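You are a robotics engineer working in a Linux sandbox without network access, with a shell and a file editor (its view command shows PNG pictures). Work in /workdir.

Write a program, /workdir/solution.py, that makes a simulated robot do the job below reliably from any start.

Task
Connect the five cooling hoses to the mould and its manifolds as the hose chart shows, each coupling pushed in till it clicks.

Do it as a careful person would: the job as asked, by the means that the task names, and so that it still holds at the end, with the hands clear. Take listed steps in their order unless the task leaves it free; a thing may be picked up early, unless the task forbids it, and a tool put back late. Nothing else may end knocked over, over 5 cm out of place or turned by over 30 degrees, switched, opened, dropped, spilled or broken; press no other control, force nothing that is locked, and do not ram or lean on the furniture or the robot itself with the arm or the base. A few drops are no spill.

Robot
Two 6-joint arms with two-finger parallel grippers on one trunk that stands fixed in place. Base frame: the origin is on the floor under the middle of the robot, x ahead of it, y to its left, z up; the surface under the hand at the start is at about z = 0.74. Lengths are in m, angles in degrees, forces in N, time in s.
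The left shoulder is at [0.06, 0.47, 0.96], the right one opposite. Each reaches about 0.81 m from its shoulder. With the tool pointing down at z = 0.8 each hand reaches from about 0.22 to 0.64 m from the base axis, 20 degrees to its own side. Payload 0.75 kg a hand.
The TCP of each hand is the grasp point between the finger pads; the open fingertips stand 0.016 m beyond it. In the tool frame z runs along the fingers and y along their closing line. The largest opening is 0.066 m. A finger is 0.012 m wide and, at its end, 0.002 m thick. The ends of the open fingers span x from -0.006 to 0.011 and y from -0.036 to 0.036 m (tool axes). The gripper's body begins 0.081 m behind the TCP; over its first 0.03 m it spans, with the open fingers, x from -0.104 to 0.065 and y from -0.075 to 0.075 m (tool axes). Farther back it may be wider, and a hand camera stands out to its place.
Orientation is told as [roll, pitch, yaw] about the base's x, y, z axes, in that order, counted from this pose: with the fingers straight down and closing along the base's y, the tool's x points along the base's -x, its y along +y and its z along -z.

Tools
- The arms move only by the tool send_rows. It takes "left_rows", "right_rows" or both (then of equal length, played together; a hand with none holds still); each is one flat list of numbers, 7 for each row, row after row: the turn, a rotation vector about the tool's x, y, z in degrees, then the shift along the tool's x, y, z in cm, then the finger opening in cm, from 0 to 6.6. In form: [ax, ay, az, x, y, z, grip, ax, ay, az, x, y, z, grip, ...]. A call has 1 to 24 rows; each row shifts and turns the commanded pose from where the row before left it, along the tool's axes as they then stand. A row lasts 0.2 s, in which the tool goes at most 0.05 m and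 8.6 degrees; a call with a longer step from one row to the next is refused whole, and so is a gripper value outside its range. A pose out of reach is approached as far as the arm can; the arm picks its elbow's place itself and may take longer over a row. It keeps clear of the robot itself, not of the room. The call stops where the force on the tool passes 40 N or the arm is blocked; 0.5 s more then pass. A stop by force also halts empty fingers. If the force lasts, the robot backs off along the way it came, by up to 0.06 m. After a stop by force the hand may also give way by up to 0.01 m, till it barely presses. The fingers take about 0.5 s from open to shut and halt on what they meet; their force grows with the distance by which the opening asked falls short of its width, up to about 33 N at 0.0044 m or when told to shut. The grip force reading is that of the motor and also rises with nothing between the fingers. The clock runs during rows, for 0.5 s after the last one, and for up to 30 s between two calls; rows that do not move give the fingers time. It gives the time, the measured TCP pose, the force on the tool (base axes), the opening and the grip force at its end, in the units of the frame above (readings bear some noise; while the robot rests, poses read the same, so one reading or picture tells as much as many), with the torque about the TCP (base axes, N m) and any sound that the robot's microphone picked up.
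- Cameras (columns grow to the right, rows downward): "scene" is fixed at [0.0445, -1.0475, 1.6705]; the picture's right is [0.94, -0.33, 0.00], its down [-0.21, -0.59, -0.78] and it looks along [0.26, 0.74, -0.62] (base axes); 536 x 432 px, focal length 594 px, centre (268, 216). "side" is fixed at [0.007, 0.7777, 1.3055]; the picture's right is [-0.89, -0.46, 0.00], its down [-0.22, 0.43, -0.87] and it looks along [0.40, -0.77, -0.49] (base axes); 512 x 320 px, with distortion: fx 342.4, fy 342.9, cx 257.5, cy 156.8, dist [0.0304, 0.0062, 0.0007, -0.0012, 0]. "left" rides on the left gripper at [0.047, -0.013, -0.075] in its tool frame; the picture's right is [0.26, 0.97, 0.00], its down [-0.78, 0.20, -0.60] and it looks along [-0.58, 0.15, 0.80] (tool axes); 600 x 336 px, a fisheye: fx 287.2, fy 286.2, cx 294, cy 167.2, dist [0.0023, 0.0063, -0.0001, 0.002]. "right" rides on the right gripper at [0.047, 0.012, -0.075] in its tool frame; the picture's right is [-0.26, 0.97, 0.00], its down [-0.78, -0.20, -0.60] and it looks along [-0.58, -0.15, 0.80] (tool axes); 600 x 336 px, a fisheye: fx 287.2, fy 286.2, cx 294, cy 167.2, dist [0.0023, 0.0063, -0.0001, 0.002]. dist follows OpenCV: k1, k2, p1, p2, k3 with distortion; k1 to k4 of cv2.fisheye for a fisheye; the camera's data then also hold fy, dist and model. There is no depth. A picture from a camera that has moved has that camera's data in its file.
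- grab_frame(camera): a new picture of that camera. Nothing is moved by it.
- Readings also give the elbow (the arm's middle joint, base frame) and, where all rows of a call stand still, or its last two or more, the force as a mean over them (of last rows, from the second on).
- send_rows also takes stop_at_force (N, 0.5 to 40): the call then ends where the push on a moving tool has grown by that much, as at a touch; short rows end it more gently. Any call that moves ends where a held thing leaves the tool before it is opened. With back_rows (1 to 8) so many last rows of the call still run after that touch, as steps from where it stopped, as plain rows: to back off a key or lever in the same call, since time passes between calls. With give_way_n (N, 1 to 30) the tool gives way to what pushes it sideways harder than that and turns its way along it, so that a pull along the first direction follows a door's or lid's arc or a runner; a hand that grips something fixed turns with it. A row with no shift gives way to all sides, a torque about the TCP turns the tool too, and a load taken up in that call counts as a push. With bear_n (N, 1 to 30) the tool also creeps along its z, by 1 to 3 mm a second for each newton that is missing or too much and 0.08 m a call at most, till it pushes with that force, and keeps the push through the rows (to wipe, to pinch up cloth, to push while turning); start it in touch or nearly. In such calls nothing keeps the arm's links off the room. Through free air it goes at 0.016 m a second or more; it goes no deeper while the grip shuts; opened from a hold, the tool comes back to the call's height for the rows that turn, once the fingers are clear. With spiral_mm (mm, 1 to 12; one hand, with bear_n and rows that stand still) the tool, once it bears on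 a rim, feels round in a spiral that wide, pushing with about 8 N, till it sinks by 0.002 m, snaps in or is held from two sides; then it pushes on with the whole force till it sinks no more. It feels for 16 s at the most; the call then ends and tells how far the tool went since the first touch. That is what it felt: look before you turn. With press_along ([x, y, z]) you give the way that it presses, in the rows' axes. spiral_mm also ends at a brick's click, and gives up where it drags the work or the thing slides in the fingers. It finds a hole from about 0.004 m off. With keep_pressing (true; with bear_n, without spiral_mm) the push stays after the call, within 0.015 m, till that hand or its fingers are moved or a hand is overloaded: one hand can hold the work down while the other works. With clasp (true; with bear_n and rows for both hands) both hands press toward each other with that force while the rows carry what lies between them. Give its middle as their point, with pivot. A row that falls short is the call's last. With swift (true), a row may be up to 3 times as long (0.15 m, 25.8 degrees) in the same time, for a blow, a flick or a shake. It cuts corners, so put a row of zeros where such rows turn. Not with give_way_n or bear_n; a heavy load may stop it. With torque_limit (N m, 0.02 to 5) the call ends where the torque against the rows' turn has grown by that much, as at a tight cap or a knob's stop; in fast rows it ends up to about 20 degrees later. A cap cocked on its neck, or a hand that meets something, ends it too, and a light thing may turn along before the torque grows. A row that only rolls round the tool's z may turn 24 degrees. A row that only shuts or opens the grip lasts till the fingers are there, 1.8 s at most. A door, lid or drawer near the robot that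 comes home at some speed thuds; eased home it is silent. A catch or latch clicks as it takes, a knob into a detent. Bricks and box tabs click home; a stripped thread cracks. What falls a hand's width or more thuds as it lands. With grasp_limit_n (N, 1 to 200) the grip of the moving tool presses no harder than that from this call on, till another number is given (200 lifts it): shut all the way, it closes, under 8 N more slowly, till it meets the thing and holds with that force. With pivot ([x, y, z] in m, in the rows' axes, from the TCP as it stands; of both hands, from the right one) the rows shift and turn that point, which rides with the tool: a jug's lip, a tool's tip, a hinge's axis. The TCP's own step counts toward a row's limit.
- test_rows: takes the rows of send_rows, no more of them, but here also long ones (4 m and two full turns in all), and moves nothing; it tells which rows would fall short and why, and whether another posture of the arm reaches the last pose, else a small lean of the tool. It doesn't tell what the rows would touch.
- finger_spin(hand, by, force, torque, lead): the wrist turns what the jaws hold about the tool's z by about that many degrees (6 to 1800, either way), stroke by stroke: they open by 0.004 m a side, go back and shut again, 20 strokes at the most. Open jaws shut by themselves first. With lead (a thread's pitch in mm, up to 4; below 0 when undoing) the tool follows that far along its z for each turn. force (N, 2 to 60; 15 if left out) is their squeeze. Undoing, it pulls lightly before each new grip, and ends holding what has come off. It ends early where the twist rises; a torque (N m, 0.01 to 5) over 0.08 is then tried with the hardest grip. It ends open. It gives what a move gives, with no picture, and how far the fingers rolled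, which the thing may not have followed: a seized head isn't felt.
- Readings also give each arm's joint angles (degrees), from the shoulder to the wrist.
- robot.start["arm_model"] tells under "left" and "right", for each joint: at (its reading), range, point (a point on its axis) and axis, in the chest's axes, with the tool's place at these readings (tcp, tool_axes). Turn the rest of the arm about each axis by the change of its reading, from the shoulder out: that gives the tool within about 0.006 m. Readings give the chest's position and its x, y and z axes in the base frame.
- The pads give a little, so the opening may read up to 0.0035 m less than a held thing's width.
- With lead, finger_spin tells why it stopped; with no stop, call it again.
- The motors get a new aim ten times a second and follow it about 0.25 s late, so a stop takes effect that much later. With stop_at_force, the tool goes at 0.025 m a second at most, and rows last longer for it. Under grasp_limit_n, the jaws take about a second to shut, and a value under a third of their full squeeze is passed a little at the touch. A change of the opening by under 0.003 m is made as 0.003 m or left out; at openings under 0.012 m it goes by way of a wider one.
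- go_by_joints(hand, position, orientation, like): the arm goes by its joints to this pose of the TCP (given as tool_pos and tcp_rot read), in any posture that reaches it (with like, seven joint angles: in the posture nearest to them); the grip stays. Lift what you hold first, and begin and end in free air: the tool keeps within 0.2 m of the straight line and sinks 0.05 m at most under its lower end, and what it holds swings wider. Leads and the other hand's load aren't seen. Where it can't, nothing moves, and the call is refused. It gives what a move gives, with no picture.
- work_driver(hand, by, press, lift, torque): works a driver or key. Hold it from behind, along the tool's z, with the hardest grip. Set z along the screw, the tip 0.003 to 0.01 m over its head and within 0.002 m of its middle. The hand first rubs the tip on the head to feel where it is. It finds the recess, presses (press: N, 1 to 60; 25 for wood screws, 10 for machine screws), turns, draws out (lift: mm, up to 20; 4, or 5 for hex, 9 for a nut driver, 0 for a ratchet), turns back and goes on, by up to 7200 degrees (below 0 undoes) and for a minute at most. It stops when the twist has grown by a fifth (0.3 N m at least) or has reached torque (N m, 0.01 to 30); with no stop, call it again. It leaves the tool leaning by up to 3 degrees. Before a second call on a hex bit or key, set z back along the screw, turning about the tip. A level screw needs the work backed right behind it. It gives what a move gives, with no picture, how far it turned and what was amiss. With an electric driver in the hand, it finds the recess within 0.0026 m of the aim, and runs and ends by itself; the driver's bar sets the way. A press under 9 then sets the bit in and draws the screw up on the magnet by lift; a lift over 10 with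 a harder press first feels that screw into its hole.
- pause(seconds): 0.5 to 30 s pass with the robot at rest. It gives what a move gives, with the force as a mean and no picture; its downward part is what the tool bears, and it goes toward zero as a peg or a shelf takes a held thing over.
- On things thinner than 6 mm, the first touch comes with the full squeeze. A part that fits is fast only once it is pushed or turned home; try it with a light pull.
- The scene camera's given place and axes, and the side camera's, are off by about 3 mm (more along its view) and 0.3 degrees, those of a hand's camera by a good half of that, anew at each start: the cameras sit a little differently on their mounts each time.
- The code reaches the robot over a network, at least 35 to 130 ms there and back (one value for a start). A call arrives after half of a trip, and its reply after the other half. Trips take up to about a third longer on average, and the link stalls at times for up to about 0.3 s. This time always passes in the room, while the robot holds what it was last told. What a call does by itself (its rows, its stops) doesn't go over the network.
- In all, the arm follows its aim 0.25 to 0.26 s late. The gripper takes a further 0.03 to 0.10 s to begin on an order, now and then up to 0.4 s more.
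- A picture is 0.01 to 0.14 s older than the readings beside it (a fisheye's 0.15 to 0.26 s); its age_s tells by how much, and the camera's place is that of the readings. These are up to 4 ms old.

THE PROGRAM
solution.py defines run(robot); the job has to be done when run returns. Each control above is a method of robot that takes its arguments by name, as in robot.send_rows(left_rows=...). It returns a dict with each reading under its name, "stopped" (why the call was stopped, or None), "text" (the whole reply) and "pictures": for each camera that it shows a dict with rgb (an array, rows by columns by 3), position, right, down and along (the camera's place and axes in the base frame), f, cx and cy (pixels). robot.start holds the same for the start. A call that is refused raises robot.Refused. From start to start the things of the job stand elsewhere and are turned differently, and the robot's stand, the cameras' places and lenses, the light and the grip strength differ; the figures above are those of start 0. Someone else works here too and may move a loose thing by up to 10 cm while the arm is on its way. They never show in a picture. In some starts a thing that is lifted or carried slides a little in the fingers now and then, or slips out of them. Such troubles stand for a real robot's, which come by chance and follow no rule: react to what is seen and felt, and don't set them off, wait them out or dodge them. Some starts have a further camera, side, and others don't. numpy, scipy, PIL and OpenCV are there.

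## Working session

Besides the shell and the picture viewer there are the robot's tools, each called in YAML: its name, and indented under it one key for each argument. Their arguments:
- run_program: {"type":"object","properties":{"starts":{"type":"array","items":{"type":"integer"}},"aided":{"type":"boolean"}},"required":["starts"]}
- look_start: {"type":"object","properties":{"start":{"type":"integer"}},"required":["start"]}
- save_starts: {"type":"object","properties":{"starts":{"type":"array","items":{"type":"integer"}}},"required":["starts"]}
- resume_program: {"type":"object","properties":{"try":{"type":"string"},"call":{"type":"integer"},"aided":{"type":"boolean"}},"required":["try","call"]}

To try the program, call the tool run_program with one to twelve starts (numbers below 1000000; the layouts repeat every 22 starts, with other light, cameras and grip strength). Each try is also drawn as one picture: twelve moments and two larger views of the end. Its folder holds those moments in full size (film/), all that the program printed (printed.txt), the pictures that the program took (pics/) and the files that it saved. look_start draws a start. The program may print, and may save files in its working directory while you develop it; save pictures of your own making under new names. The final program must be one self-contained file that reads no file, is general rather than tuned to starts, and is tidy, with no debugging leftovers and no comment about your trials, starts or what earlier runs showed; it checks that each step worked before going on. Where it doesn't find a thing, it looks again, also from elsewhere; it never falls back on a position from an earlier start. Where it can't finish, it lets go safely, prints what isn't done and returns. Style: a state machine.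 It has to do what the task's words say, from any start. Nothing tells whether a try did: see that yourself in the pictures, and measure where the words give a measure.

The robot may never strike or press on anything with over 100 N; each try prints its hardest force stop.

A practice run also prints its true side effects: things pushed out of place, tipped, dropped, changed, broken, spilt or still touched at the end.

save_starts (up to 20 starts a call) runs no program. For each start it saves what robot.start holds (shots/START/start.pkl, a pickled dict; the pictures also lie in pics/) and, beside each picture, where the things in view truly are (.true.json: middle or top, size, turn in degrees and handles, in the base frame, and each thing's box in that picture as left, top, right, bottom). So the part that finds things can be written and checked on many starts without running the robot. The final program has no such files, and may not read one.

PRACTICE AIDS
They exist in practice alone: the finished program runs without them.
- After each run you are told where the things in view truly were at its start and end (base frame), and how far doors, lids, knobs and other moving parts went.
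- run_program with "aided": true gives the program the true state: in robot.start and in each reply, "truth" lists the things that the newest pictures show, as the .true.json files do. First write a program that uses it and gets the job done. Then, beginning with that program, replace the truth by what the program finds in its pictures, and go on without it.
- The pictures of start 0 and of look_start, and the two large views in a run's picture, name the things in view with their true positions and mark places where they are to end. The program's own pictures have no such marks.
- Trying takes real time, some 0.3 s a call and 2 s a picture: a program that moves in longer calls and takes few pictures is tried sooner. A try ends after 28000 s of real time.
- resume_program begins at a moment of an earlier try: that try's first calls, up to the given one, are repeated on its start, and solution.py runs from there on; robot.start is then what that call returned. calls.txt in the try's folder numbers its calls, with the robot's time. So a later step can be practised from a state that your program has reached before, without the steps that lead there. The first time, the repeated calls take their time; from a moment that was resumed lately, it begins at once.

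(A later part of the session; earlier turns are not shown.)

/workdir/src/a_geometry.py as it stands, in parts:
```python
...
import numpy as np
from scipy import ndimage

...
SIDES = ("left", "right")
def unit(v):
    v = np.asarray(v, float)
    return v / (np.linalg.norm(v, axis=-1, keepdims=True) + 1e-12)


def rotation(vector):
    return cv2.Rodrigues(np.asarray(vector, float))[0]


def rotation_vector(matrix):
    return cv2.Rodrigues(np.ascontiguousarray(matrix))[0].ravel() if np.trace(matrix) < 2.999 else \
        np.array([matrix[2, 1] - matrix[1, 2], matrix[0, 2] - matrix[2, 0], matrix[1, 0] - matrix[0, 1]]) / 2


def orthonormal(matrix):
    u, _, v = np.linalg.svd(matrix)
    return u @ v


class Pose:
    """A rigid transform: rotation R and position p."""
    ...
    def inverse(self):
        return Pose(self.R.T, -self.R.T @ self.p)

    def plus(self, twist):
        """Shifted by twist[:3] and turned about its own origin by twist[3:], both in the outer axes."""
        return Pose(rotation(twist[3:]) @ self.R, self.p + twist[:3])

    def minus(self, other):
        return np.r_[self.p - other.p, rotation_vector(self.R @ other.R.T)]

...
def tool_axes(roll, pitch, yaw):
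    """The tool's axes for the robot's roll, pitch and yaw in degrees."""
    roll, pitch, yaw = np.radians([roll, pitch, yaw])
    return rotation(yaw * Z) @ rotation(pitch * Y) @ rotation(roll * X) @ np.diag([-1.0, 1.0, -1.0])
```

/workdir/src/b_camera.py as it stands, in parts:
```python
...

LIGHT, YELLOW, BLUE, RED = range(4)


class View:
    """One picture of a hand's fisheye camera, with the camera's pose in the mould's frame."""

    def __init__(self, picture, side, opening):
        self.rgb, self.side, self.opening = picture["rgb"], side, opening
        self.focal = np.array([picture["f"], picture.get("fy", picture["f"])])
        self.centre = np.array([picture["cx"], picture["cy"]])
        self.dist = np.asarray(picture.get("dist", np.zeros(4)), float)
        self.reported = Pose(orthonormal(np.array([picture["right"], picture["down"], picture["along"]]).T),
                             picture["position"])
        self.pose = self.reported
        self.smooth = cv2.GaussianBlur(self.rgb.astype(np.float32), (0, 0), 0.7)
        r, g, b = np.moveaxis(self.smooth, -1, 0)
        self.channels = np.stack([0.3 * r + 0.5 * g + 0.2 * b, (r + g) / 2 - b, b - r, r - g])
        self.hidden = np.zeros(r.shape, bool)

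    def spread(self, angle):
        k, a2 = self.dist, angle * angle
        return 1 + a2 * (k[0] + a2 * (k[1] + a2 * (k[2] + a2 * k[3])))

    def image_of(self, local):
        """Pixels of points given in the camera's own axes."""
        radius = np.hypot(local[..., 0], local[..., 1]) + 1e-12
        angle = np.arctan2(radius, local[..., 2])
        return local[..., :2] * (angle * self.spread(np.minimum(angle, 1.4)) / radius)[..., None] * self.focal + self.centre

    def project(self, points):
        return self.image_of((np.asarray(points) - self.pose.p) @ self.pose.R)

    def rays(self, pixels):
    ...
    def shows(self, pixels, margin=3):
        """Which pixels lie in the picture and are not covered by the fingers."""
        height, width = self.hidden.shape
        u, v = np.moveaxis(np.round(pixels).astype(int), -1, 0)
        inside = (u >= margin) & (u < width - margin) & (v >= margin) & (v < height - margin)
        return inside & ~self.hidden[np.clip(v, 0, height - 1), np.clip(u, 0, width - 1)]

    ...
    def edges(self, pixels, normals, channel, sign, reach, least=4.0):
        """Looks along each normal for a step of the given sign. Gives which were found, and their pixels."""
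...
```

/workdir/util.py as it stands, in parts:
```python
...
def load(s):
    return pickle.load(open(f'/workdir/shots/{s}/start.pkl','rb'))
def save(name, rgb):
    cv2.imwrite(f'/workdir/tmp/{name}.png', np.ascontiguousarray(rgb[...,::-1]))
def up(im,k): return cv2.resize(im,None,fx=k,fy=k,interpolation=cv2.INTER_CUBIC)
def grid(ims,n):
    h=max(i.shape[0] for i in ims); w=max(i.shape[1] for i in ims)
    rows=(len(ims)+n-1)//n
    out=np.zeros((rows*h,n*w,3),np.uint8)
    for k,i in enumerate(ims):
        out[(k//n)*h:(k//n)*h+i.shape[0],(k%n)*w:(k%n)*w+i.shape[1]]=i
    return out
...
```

View /workdir/tmp/c.png

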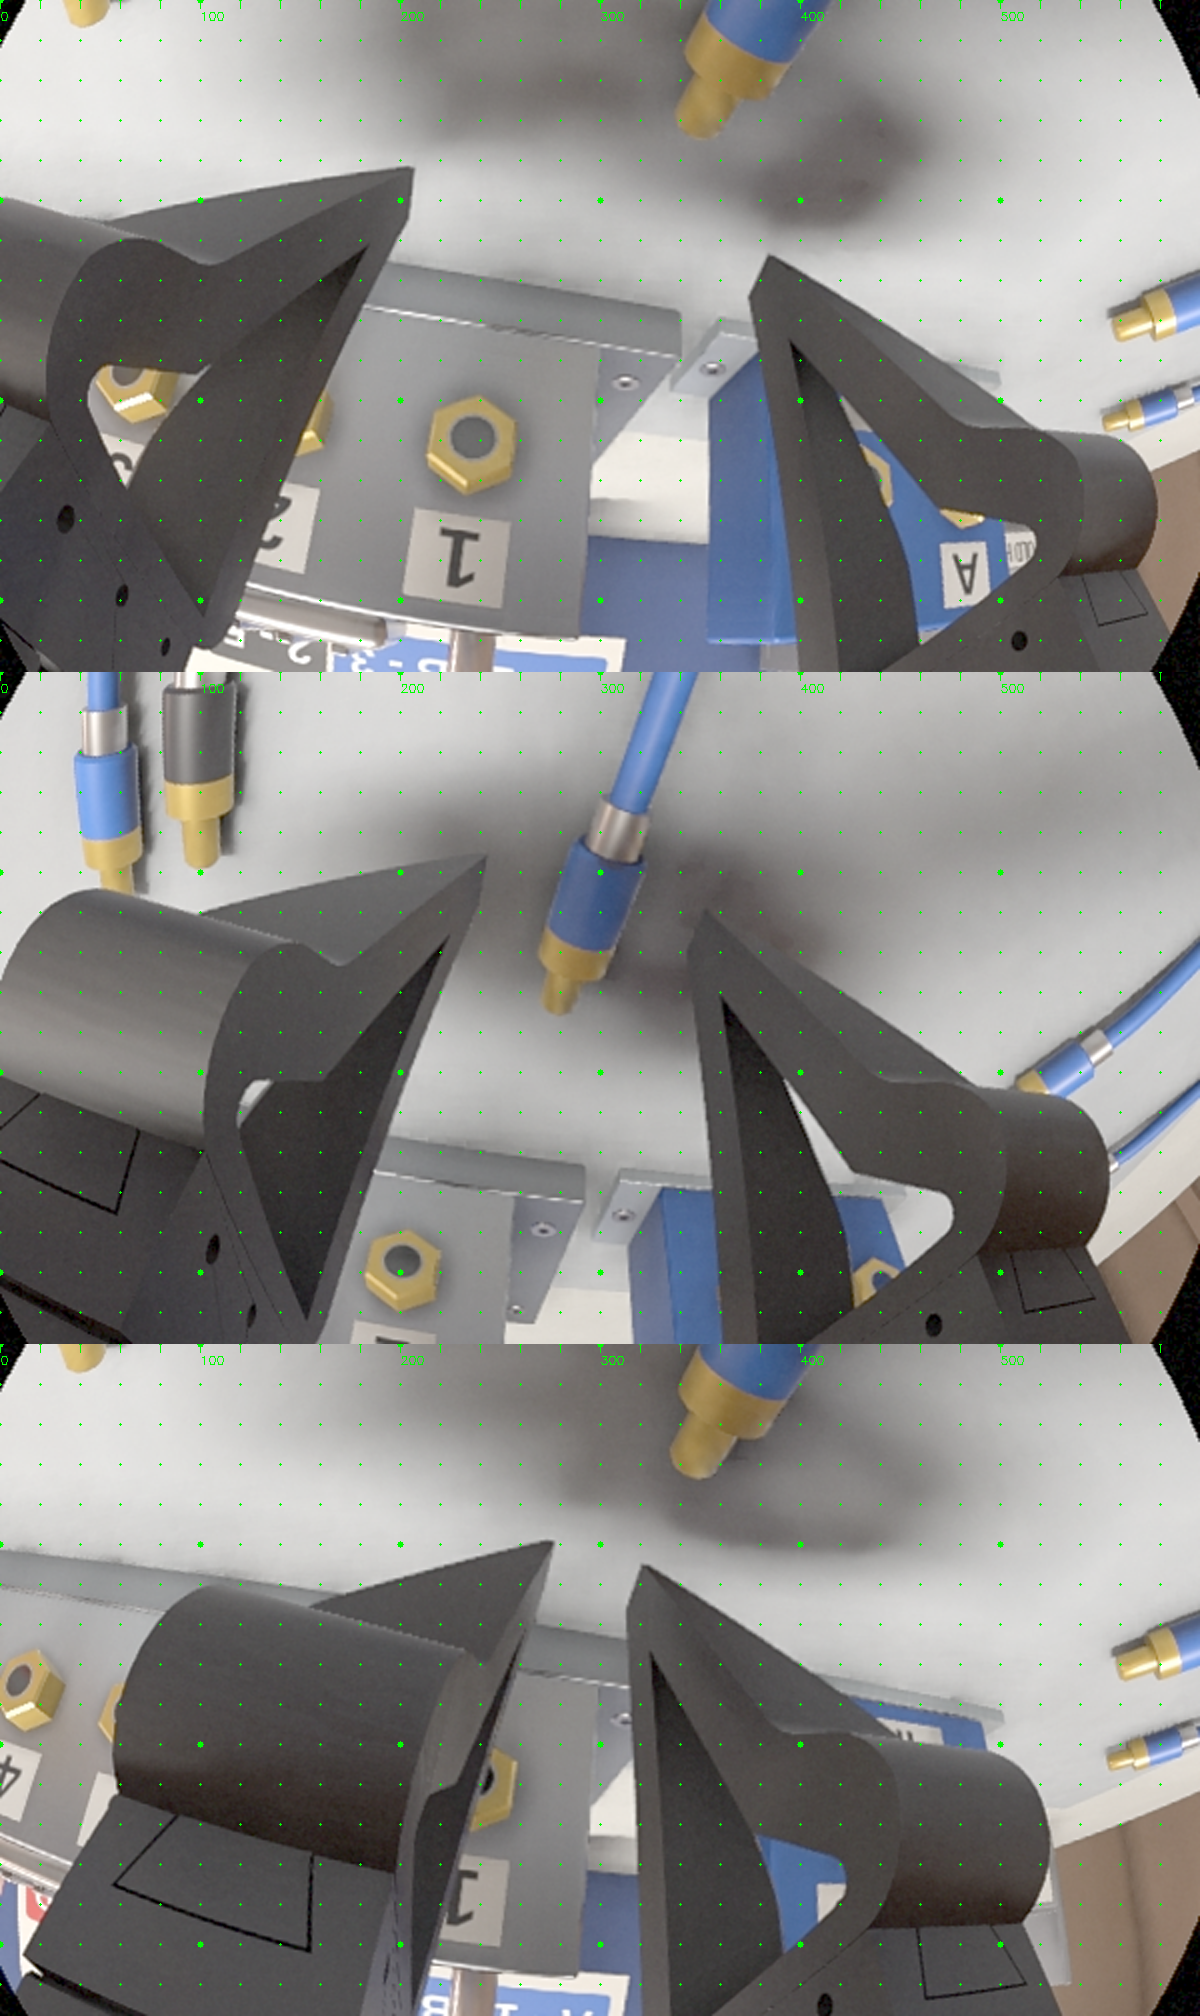

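```bash
cd /workdir; python3 - <<'E'
s=open('src/b_camera.py').read()
s=s.replace('''LIGHT, YELLOW, BLUE, RED = range(4)
''','''LIGHT, YELLOW, BLUE, RED = range(4)

# Outlines of the two fingers in the left hand's picture (pixels) at three openings; the right hand's are mirrored.
OUTLINE_OPENINGS = (0.0156, 0.040, 0.066)
FINGER_OUTLINES = np.array([
    [[(-9, 345), (12, 300), (57, 222), (57, 188), (74, 138), (104, 119), (155, 129), (277, 97), (274, 118), (236, 240), (207, 345)],
     [(-60, 345), (-50, 280), (-15, 200), (-2, 145), (16, 116), (45, 107), (100, 119), (243, 91), (239, 112), (187, 250), (159, 345)],
     [(-99, 345), (-99, 260), (-70, 190), (-55, 135), (-35, 105), (-5, 96), (50, 108), (207, 83), (206, 107), (124, 290), (98, 345)]],
    [[(322, 110), (390, 157), (446, 196), (492, 204), (516, 219), (526, 250), (512, 288), (542, 345), (318, 345), (319, 240), (313, 133)],
     [(353, 118), (430, 170), (488, 206), (531, 214), (549, 229), (556, 255), (546, 288), (578, 345), (365, 345), (358, 240), (344, 140)],
     [(384, 127), (470, 179), (522, 213), (556, 221), (573, 234), (580, 255), (568, 284), (596, 345), (407, 345), (390, 240), (374, 148)]]])
''')
s=s.replace('''        self.hidden = np.zeros(r.shape, bool)
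''','''        self.hidden = self.finger_mask(margin=4)

    def finger_mask(self, margin):
        """The pixels that the fingers cover, and the dark corners outside the lens's circle."""
        mask = np.ones(self.rgb.shape[:2], np.uint8)
        cv2.circle(mask, tuple(int(c) for c in self.centre), int(1.08 * self.focal[0]), 0, -1)
        for finger in FINGER_OUTLINES:
            outline = np.array([np.interp(self.opening, OUTLINE_OPENINGS, c) for c in finger.reshape(3, -1).T]).reshape(-1, 2)
            if self.side == "right":
                outline[:, 0] = 2 * self.centre[0] - outline[:, 0]
            cv2.fillPoly(mask, [np.round(outline).astype(np.int32)], 1)
        return cv2.dilate(mask, cv2.getStructuringElement(cv2.MORPH_ELLIPSE, (2 * margin + 1,) * 2)) > 0
''')
open('src/b_camera.py','w').write(s)
E
cat > build.py <<'E'
import glob
def build():
    s='\n\n'.join(open(f).read().rstrip('\n')+'\n' for f in sorted(glob.glob('/workdir/src/*.py')))
    open('/workdir/prog.py','w').write(s)
if __name__=='__main__': build()
E
python3 build.py; python3 -c "
from util import *
from prog import *
L=pickle.load(open('runs/004_start0/log.pkl','rb'))
ps=[r['pictures']['left'] for n,k,r in L if n=='grab_frame' and 'left' in r['pictures']]
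vs=[View(ps[i],'left',o) for i,o in ((9,0.0398),(5,0.0156))]+[View(load(s)['pictures'][h],h,0.066) for s in (0,5,11,17) for h in SIDES]
out=[]
for v in vs:
    im=(255*(v.rgb/255.)**0.5).astype(np.uint8); m=v.finger_mask(0).astype(np.uint8); im[(m-cv2.erode(m,np.ones((3,3))))>0]=(0,255,0); out.append(up(im,1.3))
save('c',grid(out,2))
"
```

```text
(no output)
```

View /workdir/tmp/c.png

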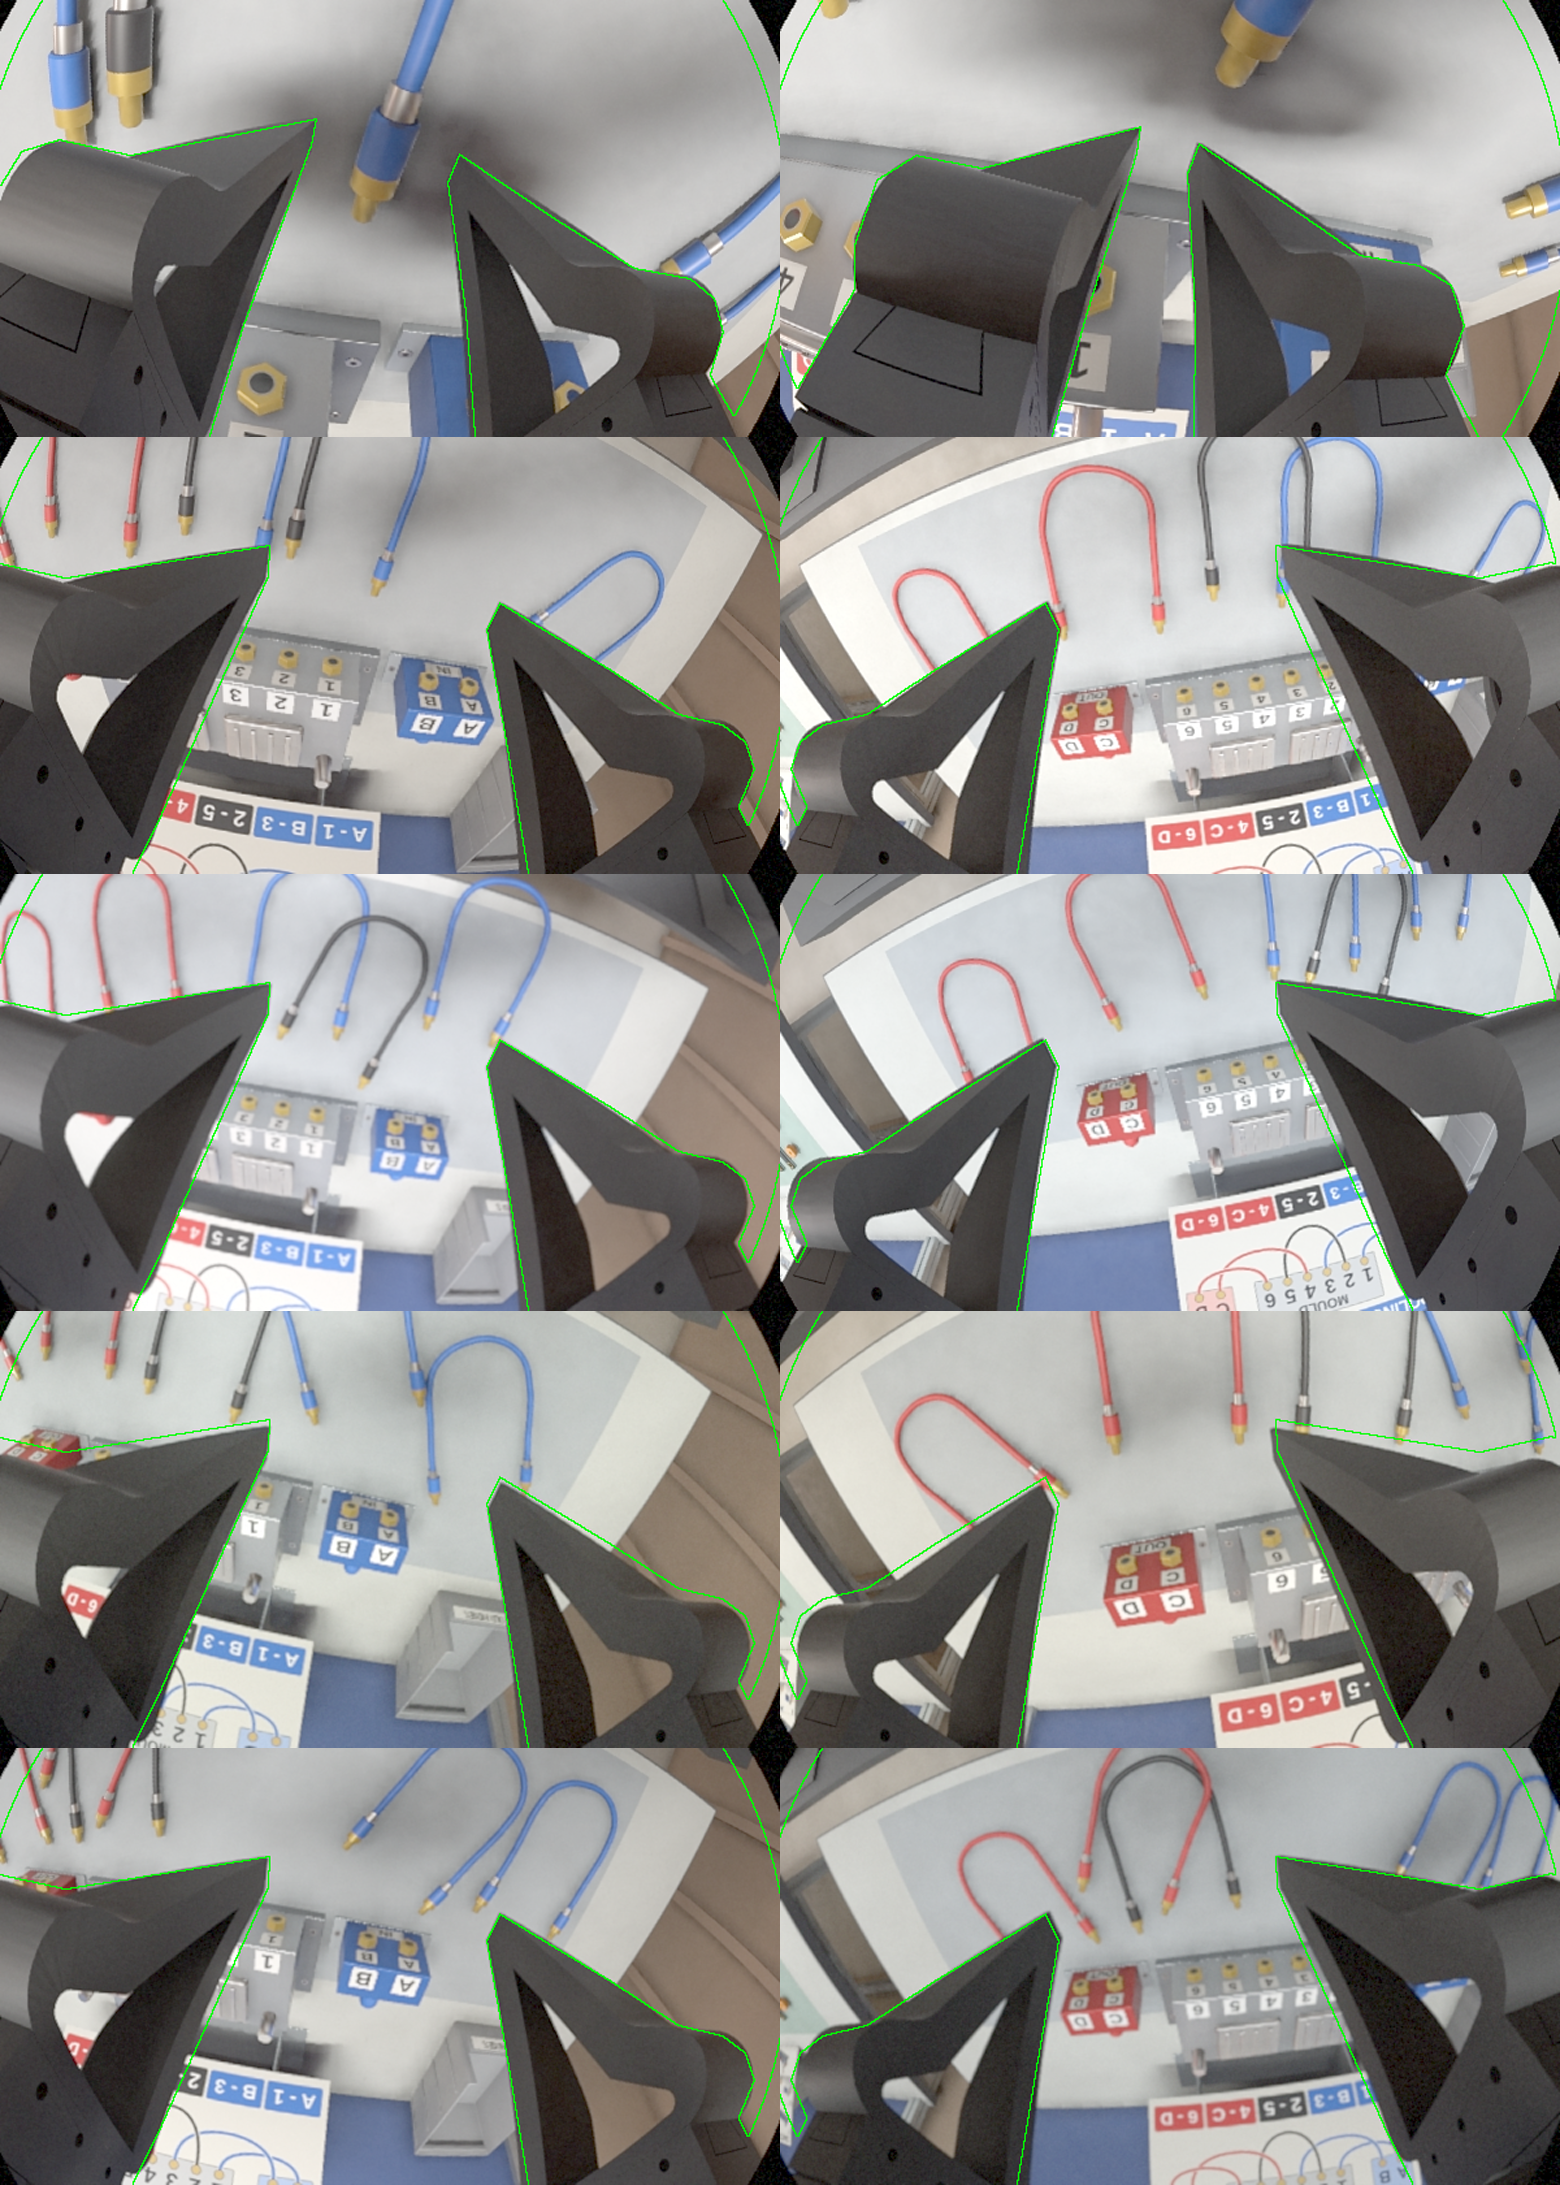

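```bash
cd /workdir; cat > an9.py <<'E'
from util import *
from prog import *
from scipy.optimize import least_squares
np.set_printoptions(precision=1,suppress=True,linewidth=200)
d=load(0)
def mount(d,h):
    v=View(d['pictures'][h],h,0.066); T=Pose(tool_axes(*d[h+'_tcp_rot']),d[h+'_tool_pos']); v.pose=T.inverse()@v.reported; return v
for s in range(4):
  for h in SIDES: print(h,mount(load(s),h).pose.p*1e3)
v=mount(d,'left')
for f,sg in ((0,-1),(1,1)):
    for k in range(11):
        px=FINGER_OUTLINES[f,:,k]
        def res(x): return (v.project([x+sg*o/2*Y for o in OUTLINE_OPENINGS])-px).ravel()
        r=least_squares(res,v.pose.p+0.06*v.rays(px[1])); print(f,k,r.x*1e3,r.fun)
E
python3 an9.py
```

```text
left [ 46.4 -14.  -75.5]
right [ 47.9  13.  -75.3]
left [ 48.3 -12.7 -75.6]
right [ 46.7  13.  -75. ]
left [ 46.  -13.1 -75.7]
right [ 48.   12.4 -75.3]
left [ 48.  -11.6 -75.8]
right [ 46.2  12.4 -75.3]
0 0 [-22.2 -62.6 -81.3] [-15.9  21.6   4.1  -0.2  15.8 -21.7]
0 1 [ 12.  -33.9 -70.2] [ -6.6  12.    1.   -1.7   9.1 -11.6]
0 2 [ 22.2 -25.6 -61.7] [ -3.4   8.5  -0.2   1.5   6.1 -12.4]
0 3 [ 25.9 -26.2 -57.4] [  3.8 -11.   -4.9  10.1  -0.    2.8]
0 4 [ 27.1 -28.1 -51.1] [ 1.9 -4.5 -3.   2.8  1.   2.6]
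0 5 [ 25.7 -27.8 -44.8] [ 0.6 -0.5 -1.3 -0.5  0.7  1.2]
0 6 [ 18.5 -24.3 -34.2] [ 0.3  0.5 -0.8 -0.9  0.5  0.4]
0 7 [ 7.1 -2.1 17.7] [-0.   0.7 -0.1 -0.8  0.1  0. ]
0 8 [-1.5 -1.6 17.4] [-1.   1.4  1.2  0.3 -0.3 -1.8]
0 9 [-16.7  -6.  -36.9] [ -5.3  30.6  -3.5  10.7  12.1 -41.4]
0 10 [-23.6  -8.5 -58.6] [ -0.7  12.9  -3.8   1.4   6.8 -14.1]
1 0 [ 6.2 -0.9 18.5] [-0.1  0.   0.1  0.2 -0.  -0.2]
1 1 [ 17.9   7.5 -24.9] [-0.9  0.9  1.9 -1.  -1.   0. ]
1 2 [ 22.1  13.  -40.9] [-0.1  0.4  0.2 -0.4 -0.  -0. ]
1 3 [ 26.7  17.9 -47. ] [ 0.4  1.3 -1.8 -0.5  1.5 -1.1]
1 4 [ 27.2  21.2 -50.9] [-0.2  2.7 -0.4 -1.4  0.8 -1.9]
1 5 [ 24.5  24.1 -55.1] [-0.2  1.7  0.3 -1.5 -0.1 -0.5]
1 6 [ 17.9  25.4 -58.4] [ 0.7  1.4 -1.7 -1.4  1.  -0.3]
1 7 [ 13.8  34.7 -71.4] [  5.6   9.8  -4.8  -1.2  -2.6 -10.8]
1 8 [-18.5   1.1 -53.6] [ 0.2  0.1 -0.5  0.8  0.2 -1. ]
1 9 [-18.4   3.7 -18.1] [ 1.6 -4.8 -1.8  0.4  0.4  4.8]
1 10 [-3.1 -1.6 17.1] [ 0.1 -0.1 -0.3  0.2  0.1 -0.1]
```

```bash
cd /workdir; python3 - <<'E'
s=open('src/b_camera.py').read()
a=s.index('    def finger_mask'); b=s.index('    def spread')
s=s[:a]+'''    def finger_mask(self):
        """The pixels that the fingers cover, and the dark corners outside the lens's circle."""
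        mask = np.ones(self.rgb.shape[:2], np.uint8)
        cv2.circle(mask, tuple(int(c) for c in self.centre), int(1.09 * self.focal[0]), 0, -1)
        for finger in FINGER_OUTLINES:
            outline = np.array([np.interp(self.opening, OUTLINE_OPENINGS, c) for c in finger.reshape(3, -1).T]).reshape(-1, 2)
            if self.side == "right":
                outline[:, 0] = 2 * self.centre[0] - outline[:, 0]
            cv2.fillPoly(mask, [np.round(outline).astype(np.int32)], 1)
        core, rim = cv2.erode(mask, disc(12)) > 0, cv2.dilate(mask, disc(12)) > 0
        brightest = self.smooth.max(-1)
        dark = brightest < 1.35 * np.percentile(brightest[core], 80) + 6
        dark = cv2.morphologyEx((core | rim & dark).astype(np.uint8), cv2.MORPH_OPEN, disc(1))
        labels = cv2.connectedComponents(dark)[1]
        return cv2.dilate(np.isin(labels, np.unique(labels[core & (dark > 0)])).astype(np.uint8), disc(2)) > 0

'''+s[b:]
s=s.replace('self.finger_mask(margin=4)','self.finger_mask()').replace('''class View:''','''def disc(radius):
    return cv2.getStructuringElement(cv2.MORPH_ELLIPSE, (2 * radius + 1, 2 * radius + 1))


class View:''')
open('src/b_camera.py','w').write(s)
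E
cat > src/c_mould.py <<'E'
# ---------------------------------------------------------------- the mould
# The mould's frame: the origin lies on the table under the middle of its front face; x leads into it, y to the left.

PORT_HEIGHT, PORT_FACE = 0.050, -0.010
PORT_Y = {"A": 0.256, "B": 0.210, **{str(n): 0.044 * (3.5 - n) for n in range(1, 7)}, "C": -0.210, "D": -0.256}
MANIFOLD_Y, MANIFOLD_HALF_WIDTH, MANIFOLD_DEPTH = 0.233, 0.046, 0.044
MOULD_HALF_WIDTH, MOULD_TOP = 0.138, 0.0905


def port_mouth(port):
    return np.array([PORT_FACE, PORT_Y[port], PORT_HEIGHT])


class MouldEdges:
    """Points on the sharp edges of the mould and its manifolds, each with the colour step that crosses it."""

    def __init__(self):
        self.rows = []
        for port, y in PORT_Y.items():
            self.add_port(y)
            self.add_label((0, y, 0.075), 0.0108 * Y, 0.010 * Z, -X)
            self.add_label((0.0172, y, MOULD_TOP + 0.0004), 0.013 * Y, 0.013 * X, Z)
        for y, colour in ((MANIFOLD_Y, BLUE), (-MANIFOLD_Y, RED)):
            self.add_label((0, y, 0.0218), 0.0216 * Y, 0.009 * Z, -X)
            for side in (Y, -Y):
                foot = y * Y + MANIFOLD_HALF_WIDTH * side + 0.01 * Z
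                self.add_line(foot, foot + 0.08 * Z, side, -side, colour, -1, 6)
                foot = foot + MANIFOLD_DEPTH * X
                self.add_line(foot, foot + 0.08 * Z, X, side, colour, -1, 6)
        self.add_line((0.001, -0.16, 0), (0.001, 0.16, 0), -Z, -X, LIGHT, 1, 24)
        table = np.array(self.rows)
        self.points, self.tangents, self.outward, self.facing = (table[:, k:k + 3] for k in range(0, 12, 3))
        self.channel, self.sign, self.slant = table[:, 12].astype(int), table[:, 13], table[:, 14]

    def add_line(self, a, b, outward, facing, channel, sign, count, slant=0.02):
        a, b = np.asarray(a, float), np.asarray(b, float)
        for share in 0.1 + 0.8 * (np.arange(count) + 0.5) / count:
            self.rows.append(np.r_[a + share * (b - a), unit(b - a), outward, facing, channel, sign, slant])

    def add_label(self, middle, u, v, facing):
        for a, b in ((u, v), (-u, v), (v, u), (-v, u)):
            self.add_line(middle + a - b, middle + a + b, unit(a), facing, LIGHT, -1, 3, slant=0.2)

    def add_port(self, y):
        def radial(degrees):
            return np.array([0, math.cos(math.radians(degrees)), math.sin(math.radians(degrees))])

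        back = np.array([0, y, PORT_HEIGHT])
        front = back + PORT_FACE * X
        for angle in range(0, 360, 30):
            self.rows.append(np.r_[front + 0.0053 * radial(angle), radial(angle + 90), radial(angle), -X, YELLOW, 1, 0.2])
        for angle in range(0, 360, 60):
            a, b, flat = 0.0104 * radial(angle - 30), 0.0104 * radial(angle + 30), radial(angle)
            self.add_line(front + a, front + b, flat, -flat, YELLOW, -1, 2)
            self.add_line(back + a, back + b, flat, flat, YELLOW, -1, 2)

    def facing_the_camera(self, view):
        sight = unit(view.pose.p - self.points)
        return ((sight * self.facing).sum(1) > self.slant) & (sight[:, 0] < -0.1) & (sight @ view.pose.R[:, 2] < -0.3)

    def gradient_match(self, view, blur):
        """A function that scores camera poses (arrays of R and p) by how well the picture's edges agree."""
        fields = []
        for channel in view.channels:
            soft = cv2.GaussianBlur(channel, (0, 0), blur)
            fields.append(np.stack([cv2.Sobel(soft, -1, 1, 0), cv2.Sobel(soft, -1, 0, 1)], -1) * blur / 16)
        fields = np.array(fields) * (cv2.dilate(view.hidden.astype(np.uint8), disc(int(blur))) == 0)[..., None]
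        fields /= np.linalg.norm(fields, axis=-1, keepdims=True) + 4
        use = self.facing_the_camera(view)
        points, channel = self.points[use], self.channel[use]
        normals = view.normals(points, self.tangents[use], self.outward[use])[1] * self.sign[use, None]
        height, width = view.hidden.shape

        def score(R, p):
            u, v = np.moveaxis(np.round(view.image_of((points - p[:, None]) @ R)).astype(int), -1, 0)
            inside = (u >= 0) & (u < width) & (v >= 0) & (v < height)
            return ((fields[channel, v * inside, u * inside] * normals).sum(-1) * inside).sum(1)
        return score

    def search(self, view, spread, blur, count):
        """The best-scoring of many camera poses drawn round the view's own from the covariance `spread`."""
        score, start = self.gradient_match(view, blur), view.pose
        draw = np.random.default_rng(0)
        root = np.linalg.cholesky(spread + 1e-12 * np.eye(6))
        kept = np.zeros((1, 6))
        for scale in (1.0, 0.35, 0.12):
            twists = kept[draw.integers(len(kept), size=count)] + scale * draw.normal(size=(count, 6)) @ root.T
            twists = np.concatenate([kept, twists])
            turned = Rotation.from_rotvec(twists[:, 3:]).as_matrix() @ start.R
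            scores = np.concatenate([score(turned[k:k + 500], start.p + twists[k:k + 500, :3]) for k in range(0, len(twists), 500)])
            kept = twists[np.argsort(-scores)[:12]]
        return start.plus(kept[0])

    def fit(self, view, expected, spread, reaches):
        """Draws the view's pose onto the edges. Gives the edges' information about it, how many agree, and their share."""
        prior = np.linalg.inv(spread)
        for reach in reaches:
            pixels, normals = view.normals(self.points, self.tangents, self.outward)
            use = np.flatnonzero(self.facing_the_camera(view) & view.shows(pixels))
            if len(use) < 12:
                return np.zeros((6, 6)), 0, 0.0
            found, spots = view.edges(pixels[use], normals[use], self.channel[use], self.sign[use], reach)
            points, spots, normals = self.points[use][found], spots[found], normals[use][found]
            for _ in range(3):
                def misses(twist):
                    pose = view.pose.plus(twist)
                    return ((view.image_of((points - pose.p) @ pose.R) - spots) * normals).sum(1)
                miss = misses(np.zeros(6))
                slope = np.stack([(misses(1e-5 * step) - miss) / 1e-5 for step in np.eye(6)], 1)
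                weight = 1 / (1 + (miss / (0.22 * reach)) ** 2) ** 2 / (0.4 * reach) ** 2
                information = slope.T @ (slope * weight[:, None])
                pull = slope.T @ (weight * miss) + prior @ view.pose.minus(expected)
                view.pose = view.pose.plus(-np.linalg.solve(information + prior, pull))
        agree = int((np.abs(miss) < 0.8).sum())
        return information, agree, agree / len(use)


MOULD = MouldEdges()


def find_mould(view):
    """The mould's frame in the base frame, roughly, from the brass and the colours in one picture; and a score."""
    light, yellow, blue, red = view.channels / (view.channels[LIGHT] + 25)
    brass = np.clip(yellow - 1.5 * np.maximum(red - 0.35, 0) - 0.15, 0, 0.4) / 0.4
    maps = np.array([cv2.GaussianBlur(cv2.dilate(brass, disc(3)), (0, 0), 2.5) - cv2.GaussianBlur(brass, (0, 0), 12),
                     cv2.GaussianBlur(np.clip(blue - 0.3, 0, 0.5) / 0.5, (0, 0), 4),
                     cv2.GaussianBlur(np.clip(red - 0.5, 0, 0.5) / 0.5, (0, 0), 4)]) * ~view.hidden
    marks = [(*port_mouth(port) + 0.004 * X, 0, 1.0) for port in PORT_Y]
    for y, layer in ((MANIFOLD_Y, 1), (-MANIFOLD_Y, 2)):
        marks += [(0, y + dy, z, layer, 0.25) for dy in (-0.038, 0, 0.038) for z in (0.038, 0.075)]
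        marks += [(0, y + dy, z, layer, -0.25) for dy in (-0.075, 0.075) for z in (0.02, 0.05)]
    marks = np.array(marks)
    x, y = (g.ravel() for g in np.meshgrid(np.arange(0.40, 0.70, 0.005), np.arange(-0.25, 0.25, 0.005)))
    origins = np.stack([x, y, np.full_like(x, TABLE_HEIGHT)], 1)
    best = (-np.inf, None)
    for yaw in np.radians(np.arange(-24, 25, 2)):
        R = rotation(yaw * Z)
        u, v = np.moveaxis(view.project(origins[:, None] + marks[:, :3] @ R.T), -1, 0)
        scores = ndimage.map_coordinates(maps, [np.broadcast_to(marks[:, 3], u.shape), v, u], order=0) @ marks[:, 4]
        if scores.max() > best[0]:
            best = (scores.max(), Pose(R, origins[scores.argmax()]))
    return best[1], best[0]
E
cat > src/d_arm.py <<'E'
# ---------------------------------------------------------------- an arm's geometry and its errors

TABLE_HEIGHT = 0.74
JOINTS = [0, 1, 3, 4, 5, 6]


class Chain:
    """The arm's kinematics as the robot tells them, in the base frame."""

    def __init__(self, start, side):
        model = start["arm_model"][side]
        chest = Pose(orthonormal(np.array(start["chest axes"]).T), start["chest position"])
        self.at = np.radians(np.array(model["at"])[JOINTS])
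        self.points = chest(np.array(model["point"])[JOINTS])
        self.axes = unit(np.array(model["axis"])[JOINTS]) @ chest.R.T
        self.tool = chest @ Pose(orthonormal(np.array(model["tool_axes"]).T), model["tcp"])

    def links(self, q):
        """The tool's pose, and each joint's axis and point."""
        R, p, axes, points = np.eye(3), np.zeros(3), np.empty((6, 3)), np.empty((6, 3))
        for k in range(6):
            axes[k], points[k] = R @ self.axes[k], R @ self.points[k] + p
            R = R @ rotation(self.axes[k] * (q[k] - self.at[k]))
            p = points[k] - R @ self.points[k]
        return Pose(R, p) @ self.tool, axes, points

    def pose(self, q):
        return self.links(q)[0]

    def solve(self, target, q):
        """Joint angles near q that put the tool at the target, or None."""
        for _ in range(25):
            pose, axes, points = self.links(q)
            miss = target.minus(pose)
            if np.abs(miss).max() < 2e-6:
                return q
            jacobian = np.concatenate([np.cross(axes, pose.p - points), axes], 1).T
            step = np.linalg.solve(jacobian.T @ jacobian + 1e-7 * np.eye(6), jacobian.T @ miss)
            q = q + step * min(1.0, 0.5 / np.abs(step).max())
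        return None

    def weight_moments(self, q):
        """Roughly the moments of the arm's weight on its joints."""
        pose, axes, points = self.links(q)
        masses = ((points[2], 0.7, 2), (points[4], 0.6, 3), ((points[4] + pose.p) / 2, 0.9, 6))
        return sum(np.cross(place - points, -9.8 * mass * Z) * axes * (np.arange(6) < carriers)[:, None]
                   for place, mass, carriers in masses).sum(1)


class Calibration:
    """A Kalman filter for where an arm truly is in the mould's frame, fed by its camera's views of the mould.

    State: the base's shift and turn, the joints' offsets, their give under weight, the camera's seat on the hand,
    and a further offset of each joint that holds only near the present posture.
    """

    BASE, OFFSET, GIVE, SEAT, LOCAL = (slice(k, k + 6) for k in range(0, 30, 6))
    LOCAL_SPREAD = np.radians([0.2, 0.25, 0.35, 0.5, 0.5, 0.5])
    LOCAL_RANGE = math.radians(35)

    def __init__(self, chain, mould, mount, doubt):
        self.chain, self.base, self.mount = chain, mould.inverse(), mount
        self.state = np.zeros(30)
        self.covariance = np.diag(np.r_[doubt, doubt, 0.005, 0.003, 0.003, 4 * doubt,
                                        np.radians([1.2, 1.2, 1.5, 3, 2.5, 4.5]),
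                                        np.radians([0.01, 0.1, 0.3, 0.5, 0.7, 0.01]),
                                        [0.002] * 3, [0.004] * 3, self.LOCAL_SPREAD] ** 2)
        self.posture = None

    def errors(self, q, state):
        return state[self.OFFSET] + state[self.GIVE] * (self.chain.weight_moments(q) - [0, 8, 4, 0, 0, 0]) + state[self.LOCAL]

    def camera(self, q, state=None):
        state = self.state if state is None else state
        return self.base.plus(state[self.BASE]) @ self.chain.pose(q + self.errors(q, state)) @ self.mount.plus(state[self.SEAT])

    def tool(self, q):
        return self.camera(q) @ self.mount.inverse()

    def joints_for(self, tool, q):
        """The joint readings near q at which the tool truly has this pose, or None."""
        hand = self.base.plus(self.state[self.BASE]).inverse() @ tool @ self.mount @ self.mount.plus(self.state[self.SEAT]).inverse()
        true = self.chain.solve(hand, q + self.errors(q, self.state))
        return None if true is None else true - self.errors(true - self.state[self.OFFSET], self.state)

    def moved_to(self, q):
        if self.posture is not None:
            keep = np.ones(30)
            keep[self.LOCAL] = math.exp(-np.linalg.norm(q - self.posture) / self.LOCAL_RANGE - 0.01)
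            self.state = self.state * keep
            self.covariance = self.covariance * np.outer(keep, keep)
            self.covariance[self.LOCAL, self.LOCAL] += np.diag((1 - keep[self.LOCAL] ** 2) * self.LOCAL_SPREAD ** 2)
        self.posture = q

    def slope(self, q):
        pose = self.camera(q)
        return np.stack([self.camera(q, self.state + 1e-5 * step).minus(pose) / 1e-5 for step in np.eye(30)], 1)

    def locate(self, view, q):
        """Gives the view its true pose: from the mould where it shows well enough, else from the joints. Tells which."""
        expected, slope = self.camera(q), self.slope(q)
        spread = slope @ self.covariance @ slope.T + np.diag([2e-4] * 3 + [1e-3] * 3) ** 2
        view.pose = expected
        pixels = view.focal[0] * math.sqrt(np.trace(spread[3:, 3:]) + np.trace(spread[:3, :3]) / 0.2 ** 2)
        if pixels > 12:
            view.pose = MOULD.search(view, spread, 2.5, 6000)
        view.agree = 0
        for attempt in range(2):
            information, agree, share = MOULD.fit(view, expected, 2 * spread, (5, 4, 3, 2, 2))
            if agree >= 30 and share > 0.45:
                break
            view.pose = expected
            if attempt == 1:
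                return False
            view.pose = MOULD.search(view, 2 * spread, 2.0, 1500)
        prior = np.linalg.inv(2 * spread)
        noise = np.linalg.inv(information + 1e-3 * prior)
        seen = noise @ (information + prior) @ view.pose.minus(expected)
        noise = noise + np.diag([1e-4] * 3 + [5e-4] * 3) ** 2
        total = np.linalg.inv(slope @ self.covariance @ slope.T + noise)
        view.surprise = seen @ total @ seen
        gain = self.covariance @ slope.T @ total
        self.state = self.state + gain @ seen
        self.covariance = self.covariance - gain @ slope @ self.covariance
        self.covariance = (self.covariance + self.covariance.T) / 2
        view.agree, view.share = agree, share
        return True
E
sed -i 's/^from scipy import ndimage/from scipy import ndimage\nfrom scipy.spatial.transform import Rotation/' src/a_geometry.py
python3 build.py; cat > an10.py <<'E'
from util import *
from prog import *
import time
np.set_printoptions(precision=2,suppress=True,linewidth=200)
for s in range(40):
  d=load(s); o=[]
  for h in SIDES:
    t=time.time()
    v=View(d['pictures'][h],h,0.066); T=Pose(tool_axes(*d[h+'_tcp_rot']),d[h+'_tool_pos']); ch=Chain(d,h)
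    q=ch.solve(T,np.radians(np.array(d[h+'_joint angles'])[JOINTS]))
    M,sc=find_mould(v); cal=Calibration(ch,M,T.inverse()@v.reported,0.015); ok=cal.locate(v,q)
    o.append('%s %s yaw %3.0f sc %.1f ok %d agree %d %.2f t%.1f'%(h,M.p[:2],np.degrees(rotation_vector(M.R)[2]),sc,ok,v.agree,getattr(v,'share',0),time.time()-t))
  print(s,*o,sep=' | ')
E
python3 an10.py
```

```text
0 | left [0.54 0.  ] yaw   2 sc 5.2 ok 1 agree 217 0.79 t2.1 | right [ 0.55 -0.03] yaw  -2 sc 6.7 ok 1 agree 274 0.75 t1.7
1 | left [0.52 0.04] yaw  -8 sc 6.6 ok 1 agree 254 0.77 t1.7 | right [0.54 0.06] yaw   0 sc 3.9 ok 1 agree 145 0.63 t1.7
2 | left [0.5  0.11] yaw   0 sc 8.4 ok 1 agree 311 0.64 t1.9 | right [0.47 0.1 ] yaw   2 sc 5.7 ok 1 agree 155 0.55 t1.9
3 | left [0.56 0.07] yaw   4 sc 5.2 ok 1 agree 194 0.70 t1.8 | right [0.55 0.03] yaw  -2 sc 5.0 ok 1 agree 201 0.78 t1.7
4 | left [0.56 0.07] yaw  -2 sc 5.5 ok 1 agree 201 0.73 t1.7 | right [0.53 0.03] yaw  -4 sc 4.8 ok 1 agree 180 0.66 t1.9
5 | left [ 0.56 -0.03] yaw   2 sc 5.1 ok 1 agree 186 0.67 t2.0 | right [ 0.54 -0.08] yaw   0 sc 5.8 ok 1 agree 207 0.71 t1.8
6 | left [0.53 0.07] yaw   2 sc 5.3 ok 1 agree 206 0.75 t1.8 | right [0.54 0.04] yaw   6 sc 5.0 ok 1 agree 207 0.77 t1.8
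7 | left [0.54 0.09] yaw   4 sc 5.8 ok 1 agree 182 0.56 t1.8 | right [0.55 0.1 ] yaw   0 sc 4.8 ok 1 agree 205 0.75 t1.7
8 | left [0.55 0.11] yaw  -4 sc 5.1 ok 1 agree 160 0.59 t1.8 | right [0.55 0.1 ] yaw   0 sc 4.2 ok 1 agree 156 0.80 t1.7
9 | left [0.55 0.06] yaw  -4 sc 4.9 ok 1 agree 206 0.74 t1.8 | right [0.55 0.05] yaw  -6 sc 4.7 ok 1 agree 210 0.77 t1.8
10 | left [0.52 0.07] yaw   0 sc 6.2 ok 1 agree 174 0.66 t1.7 | right [0.55 0.04] yaw  -8 sc 5.2 ok 1 agree 195 0.81 t1.7
11 | left [0.52 0.11] yaw  -2 sc 6.2 ok 1 agree 176 0.65 t2.6 | right [0.53 0.09] yaw   6 sc 3.9 ok 1 agree 136 0.74 t1.8
12 | left [0.54 0.05] yaw  -4 sc 5.8 ok 1 agree 173 0.64 t2.6 | right [0.56 0.04] yaw  -6 sc 3.8 ok 1 agree 181 0.78 t2.5
13 | left [0.54 0.04] yaw  -2 sc 6.0 ok 1 agree 157 0.56 t1.9 | right [0.53 0.05] yaw  -2 sc 5.2 ok 1 agree 205 0.75 t1.8
14 | left [0.55 0.06] yaw   0 sc 5.2 ok 1 agree 189 0.69 t1.7 | right [0.55 0.03] yaw   0 sc 4.1 ok 1 agree 166 0.74 t1.9
15 | left [0.54 0.07] yaw   2 sc 5.8 ok 1 agree 200 0.68 t2.1 | right [0.54 0.07] yaw   4 sc 4.9 ok 1 agree 160 0.64 t1.8
16 | left [0.54 0.04] yaw  -6 sc 5.2 ok 1 agree 195 0.65 t1.8 | right [0.54 0.05] yaw   2 sc 4.1 ok 1 agree 136 0.67 t2.0
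17 | left [0.53 0.04] yaw   0 sc 4.7 ok 1 agree 153 0.66 t2.1 | right [0.54 0.03] yaw  -4 sc 5.9 ok 1 agree 220 0.67 t2.0
18 | left [0.52 0.09] yaw   2 sc 5.3 ok 1 agree 201 0.73 t2.2 | right [0.53 0.1 ] yaw  -2 sc 4.2 ok 1 agree 170 0.81 t1.9
19 | left [0.52 0.04] yaw  -2 sc 4.8 ok 1 agree 155 0.70 t1.9 | right [0.55 0.05] yaw   0 sc 4.2 ok 1 agree 175 0.75 t1.8
20 | left [ 0.53 -0.08] yaw   0 sc 3.6 ok 1 agree 128 0.75 t2.0 | right [ 0.54 -0.06] yaw  -2 sc 5.9 ok 1 agree 195 0.69 t1.7
21 | left [ 0.55 -0.04] yaw  -6 sc 4.6 ok 1 agree 166 0.68 t2.0 | right [ 0.55 -0.05] yaw   2 sc 5.6 ok 1 agree 197 0.70 t1.8
22 | left [0.53 0.  ] yaw   2 sc 5.4 ok 1 agree 218 0.79 t1.9 | right [ 0.55 -0.03] yaw  -2 sc 5.1 ok 1 agree 231 0.84 t1.8
23 | left [0.51 0.04] yaw  -8 sc 7.3 ok 1 agree 179 0.57 t2.0 | right [0.55 0.06] yaw  -2 sc 4.2 ok 1 agree 143 0.75 t2.2
24 | left [0.5  0.12] yaw   0 sc 5.4 ok 1 agree 158 0.50 t2.7 | right [0.48 0.1 ] yaw   2 sc 6.0 ok 1 agree 215 0.66 t2.4
25 | left [0.55 0.06] yaw   4 sc 6.1 ok 1 agree 223 0.76 t2.0 | right [0.55 0.03] yaw  -2 sc 5.8 ok 1 agree 241 0.73 t1.7
26 | left [0.56 0.07] yaw   0 sc 5.8 ok 1 agree 218 0.71 t1.7 | right [0.53 0.03] yaw  -4 sc 6.0 ok 1 agree 229 0.70 t2.0
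27 | left [ 0.56 -0.03] yaw   2 sc 5.1 ok 1 agree 187 0.75 t2.1 | right [ 0.54 -0.08] yaw   2 sc 5.6 ok 1 agree 210 0.69 t2.1
28 | left [0.54 0.06] yaw   2 sc 6.5 ok 1 agree 163 0.55 t1.9 | right [0.54 0.04] yaw   6 sc 4.2 ok 1 agree 184 0.79 t2.0
29 | left [0.54 0.1 ] yaw   2 sc 4.4 ok 1 agree 167 0.68 t2.0 | right [0.55 0.09] yaw   0 sc 5.7 ok 1 agree 221 0.75 t1.7
30 | left [0.56 0.1 ] yaw  -4 sc 4.7 ok 1 agree 219 0.67 t2.2 | right [0.56 0.1 ] yaw  -2 sc 4.7 ok 1 agree 181 0.72 t1.7
31 | left [0.54 0.07] yaw  -4 sc 6.7 ok 1 agree 217 0.71 t2.0 | right [0.54 0.05] yaw  -6 sc 5.3 ok 1 agree 203 0.75 t2.5
32 | left [0.52 0.07] yaw  -2 sc 5.6 ok 1 agree 207 0.71 t2.2 | right [0.55 0.04] yaw  -8 sc 5.3 ok 1 agree 206 0.81 t2.0
33 | left [0.53 0.1 ] yaw  -2 sc 5.0 ok 1 agree 132 0.67 t1.9 | right [0.55 0.09] yaw   2 sc 4.1 ok 1 agree 181 0.80 t2.0
34 | left [0.55 0.04] yaw  -4 sc 5.3 ok 1 agree 204 0.70 t1.8 | right [0.56 0.03] yaw  -6 sc 5.4 ok 1 agree 201 0.69 t1.7
35 | left [0.55 0.03] yaw  -2 sc 4.7 ok 1 agree 163 0.60 t1.7 | right [0.54 0.04] yaw  -2 sc 4.3 ok 1 agree 184 0.83 t1.7
36 | left [0.54 0.06] yaw  -2 sc 3.6 ok 1 agree 126 0.70 t1.8 | right [0.55 0.04] yaw   0 sc 5.1 ok 1 agree 185 0.76 t2.0
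37 | left [0.54 0.07] yaw   0 sc 6.6 ok 1 agree 274 0.72 t3.1 | right [0.54 0.07] yaw   4 sc 3.3 ok 1 agree 117 0.65 t3.2
38 | left [0.54 0.04] yaw  -6 sc 5.1 ok 1 agree 211 0.74 t2.0 | right [0.54 0.05] yaw   2 sc 5.0 ok 1 agree 201 0.75 t2.0
39 | left [0.53 0.04] yaw   2 sc 4.4 ok 1 agree 159 0.70 t1.7 | right [0.54 0.02] yaw  -6 sc 6.0 ok 1 agree 232 0.77 t1.7
```

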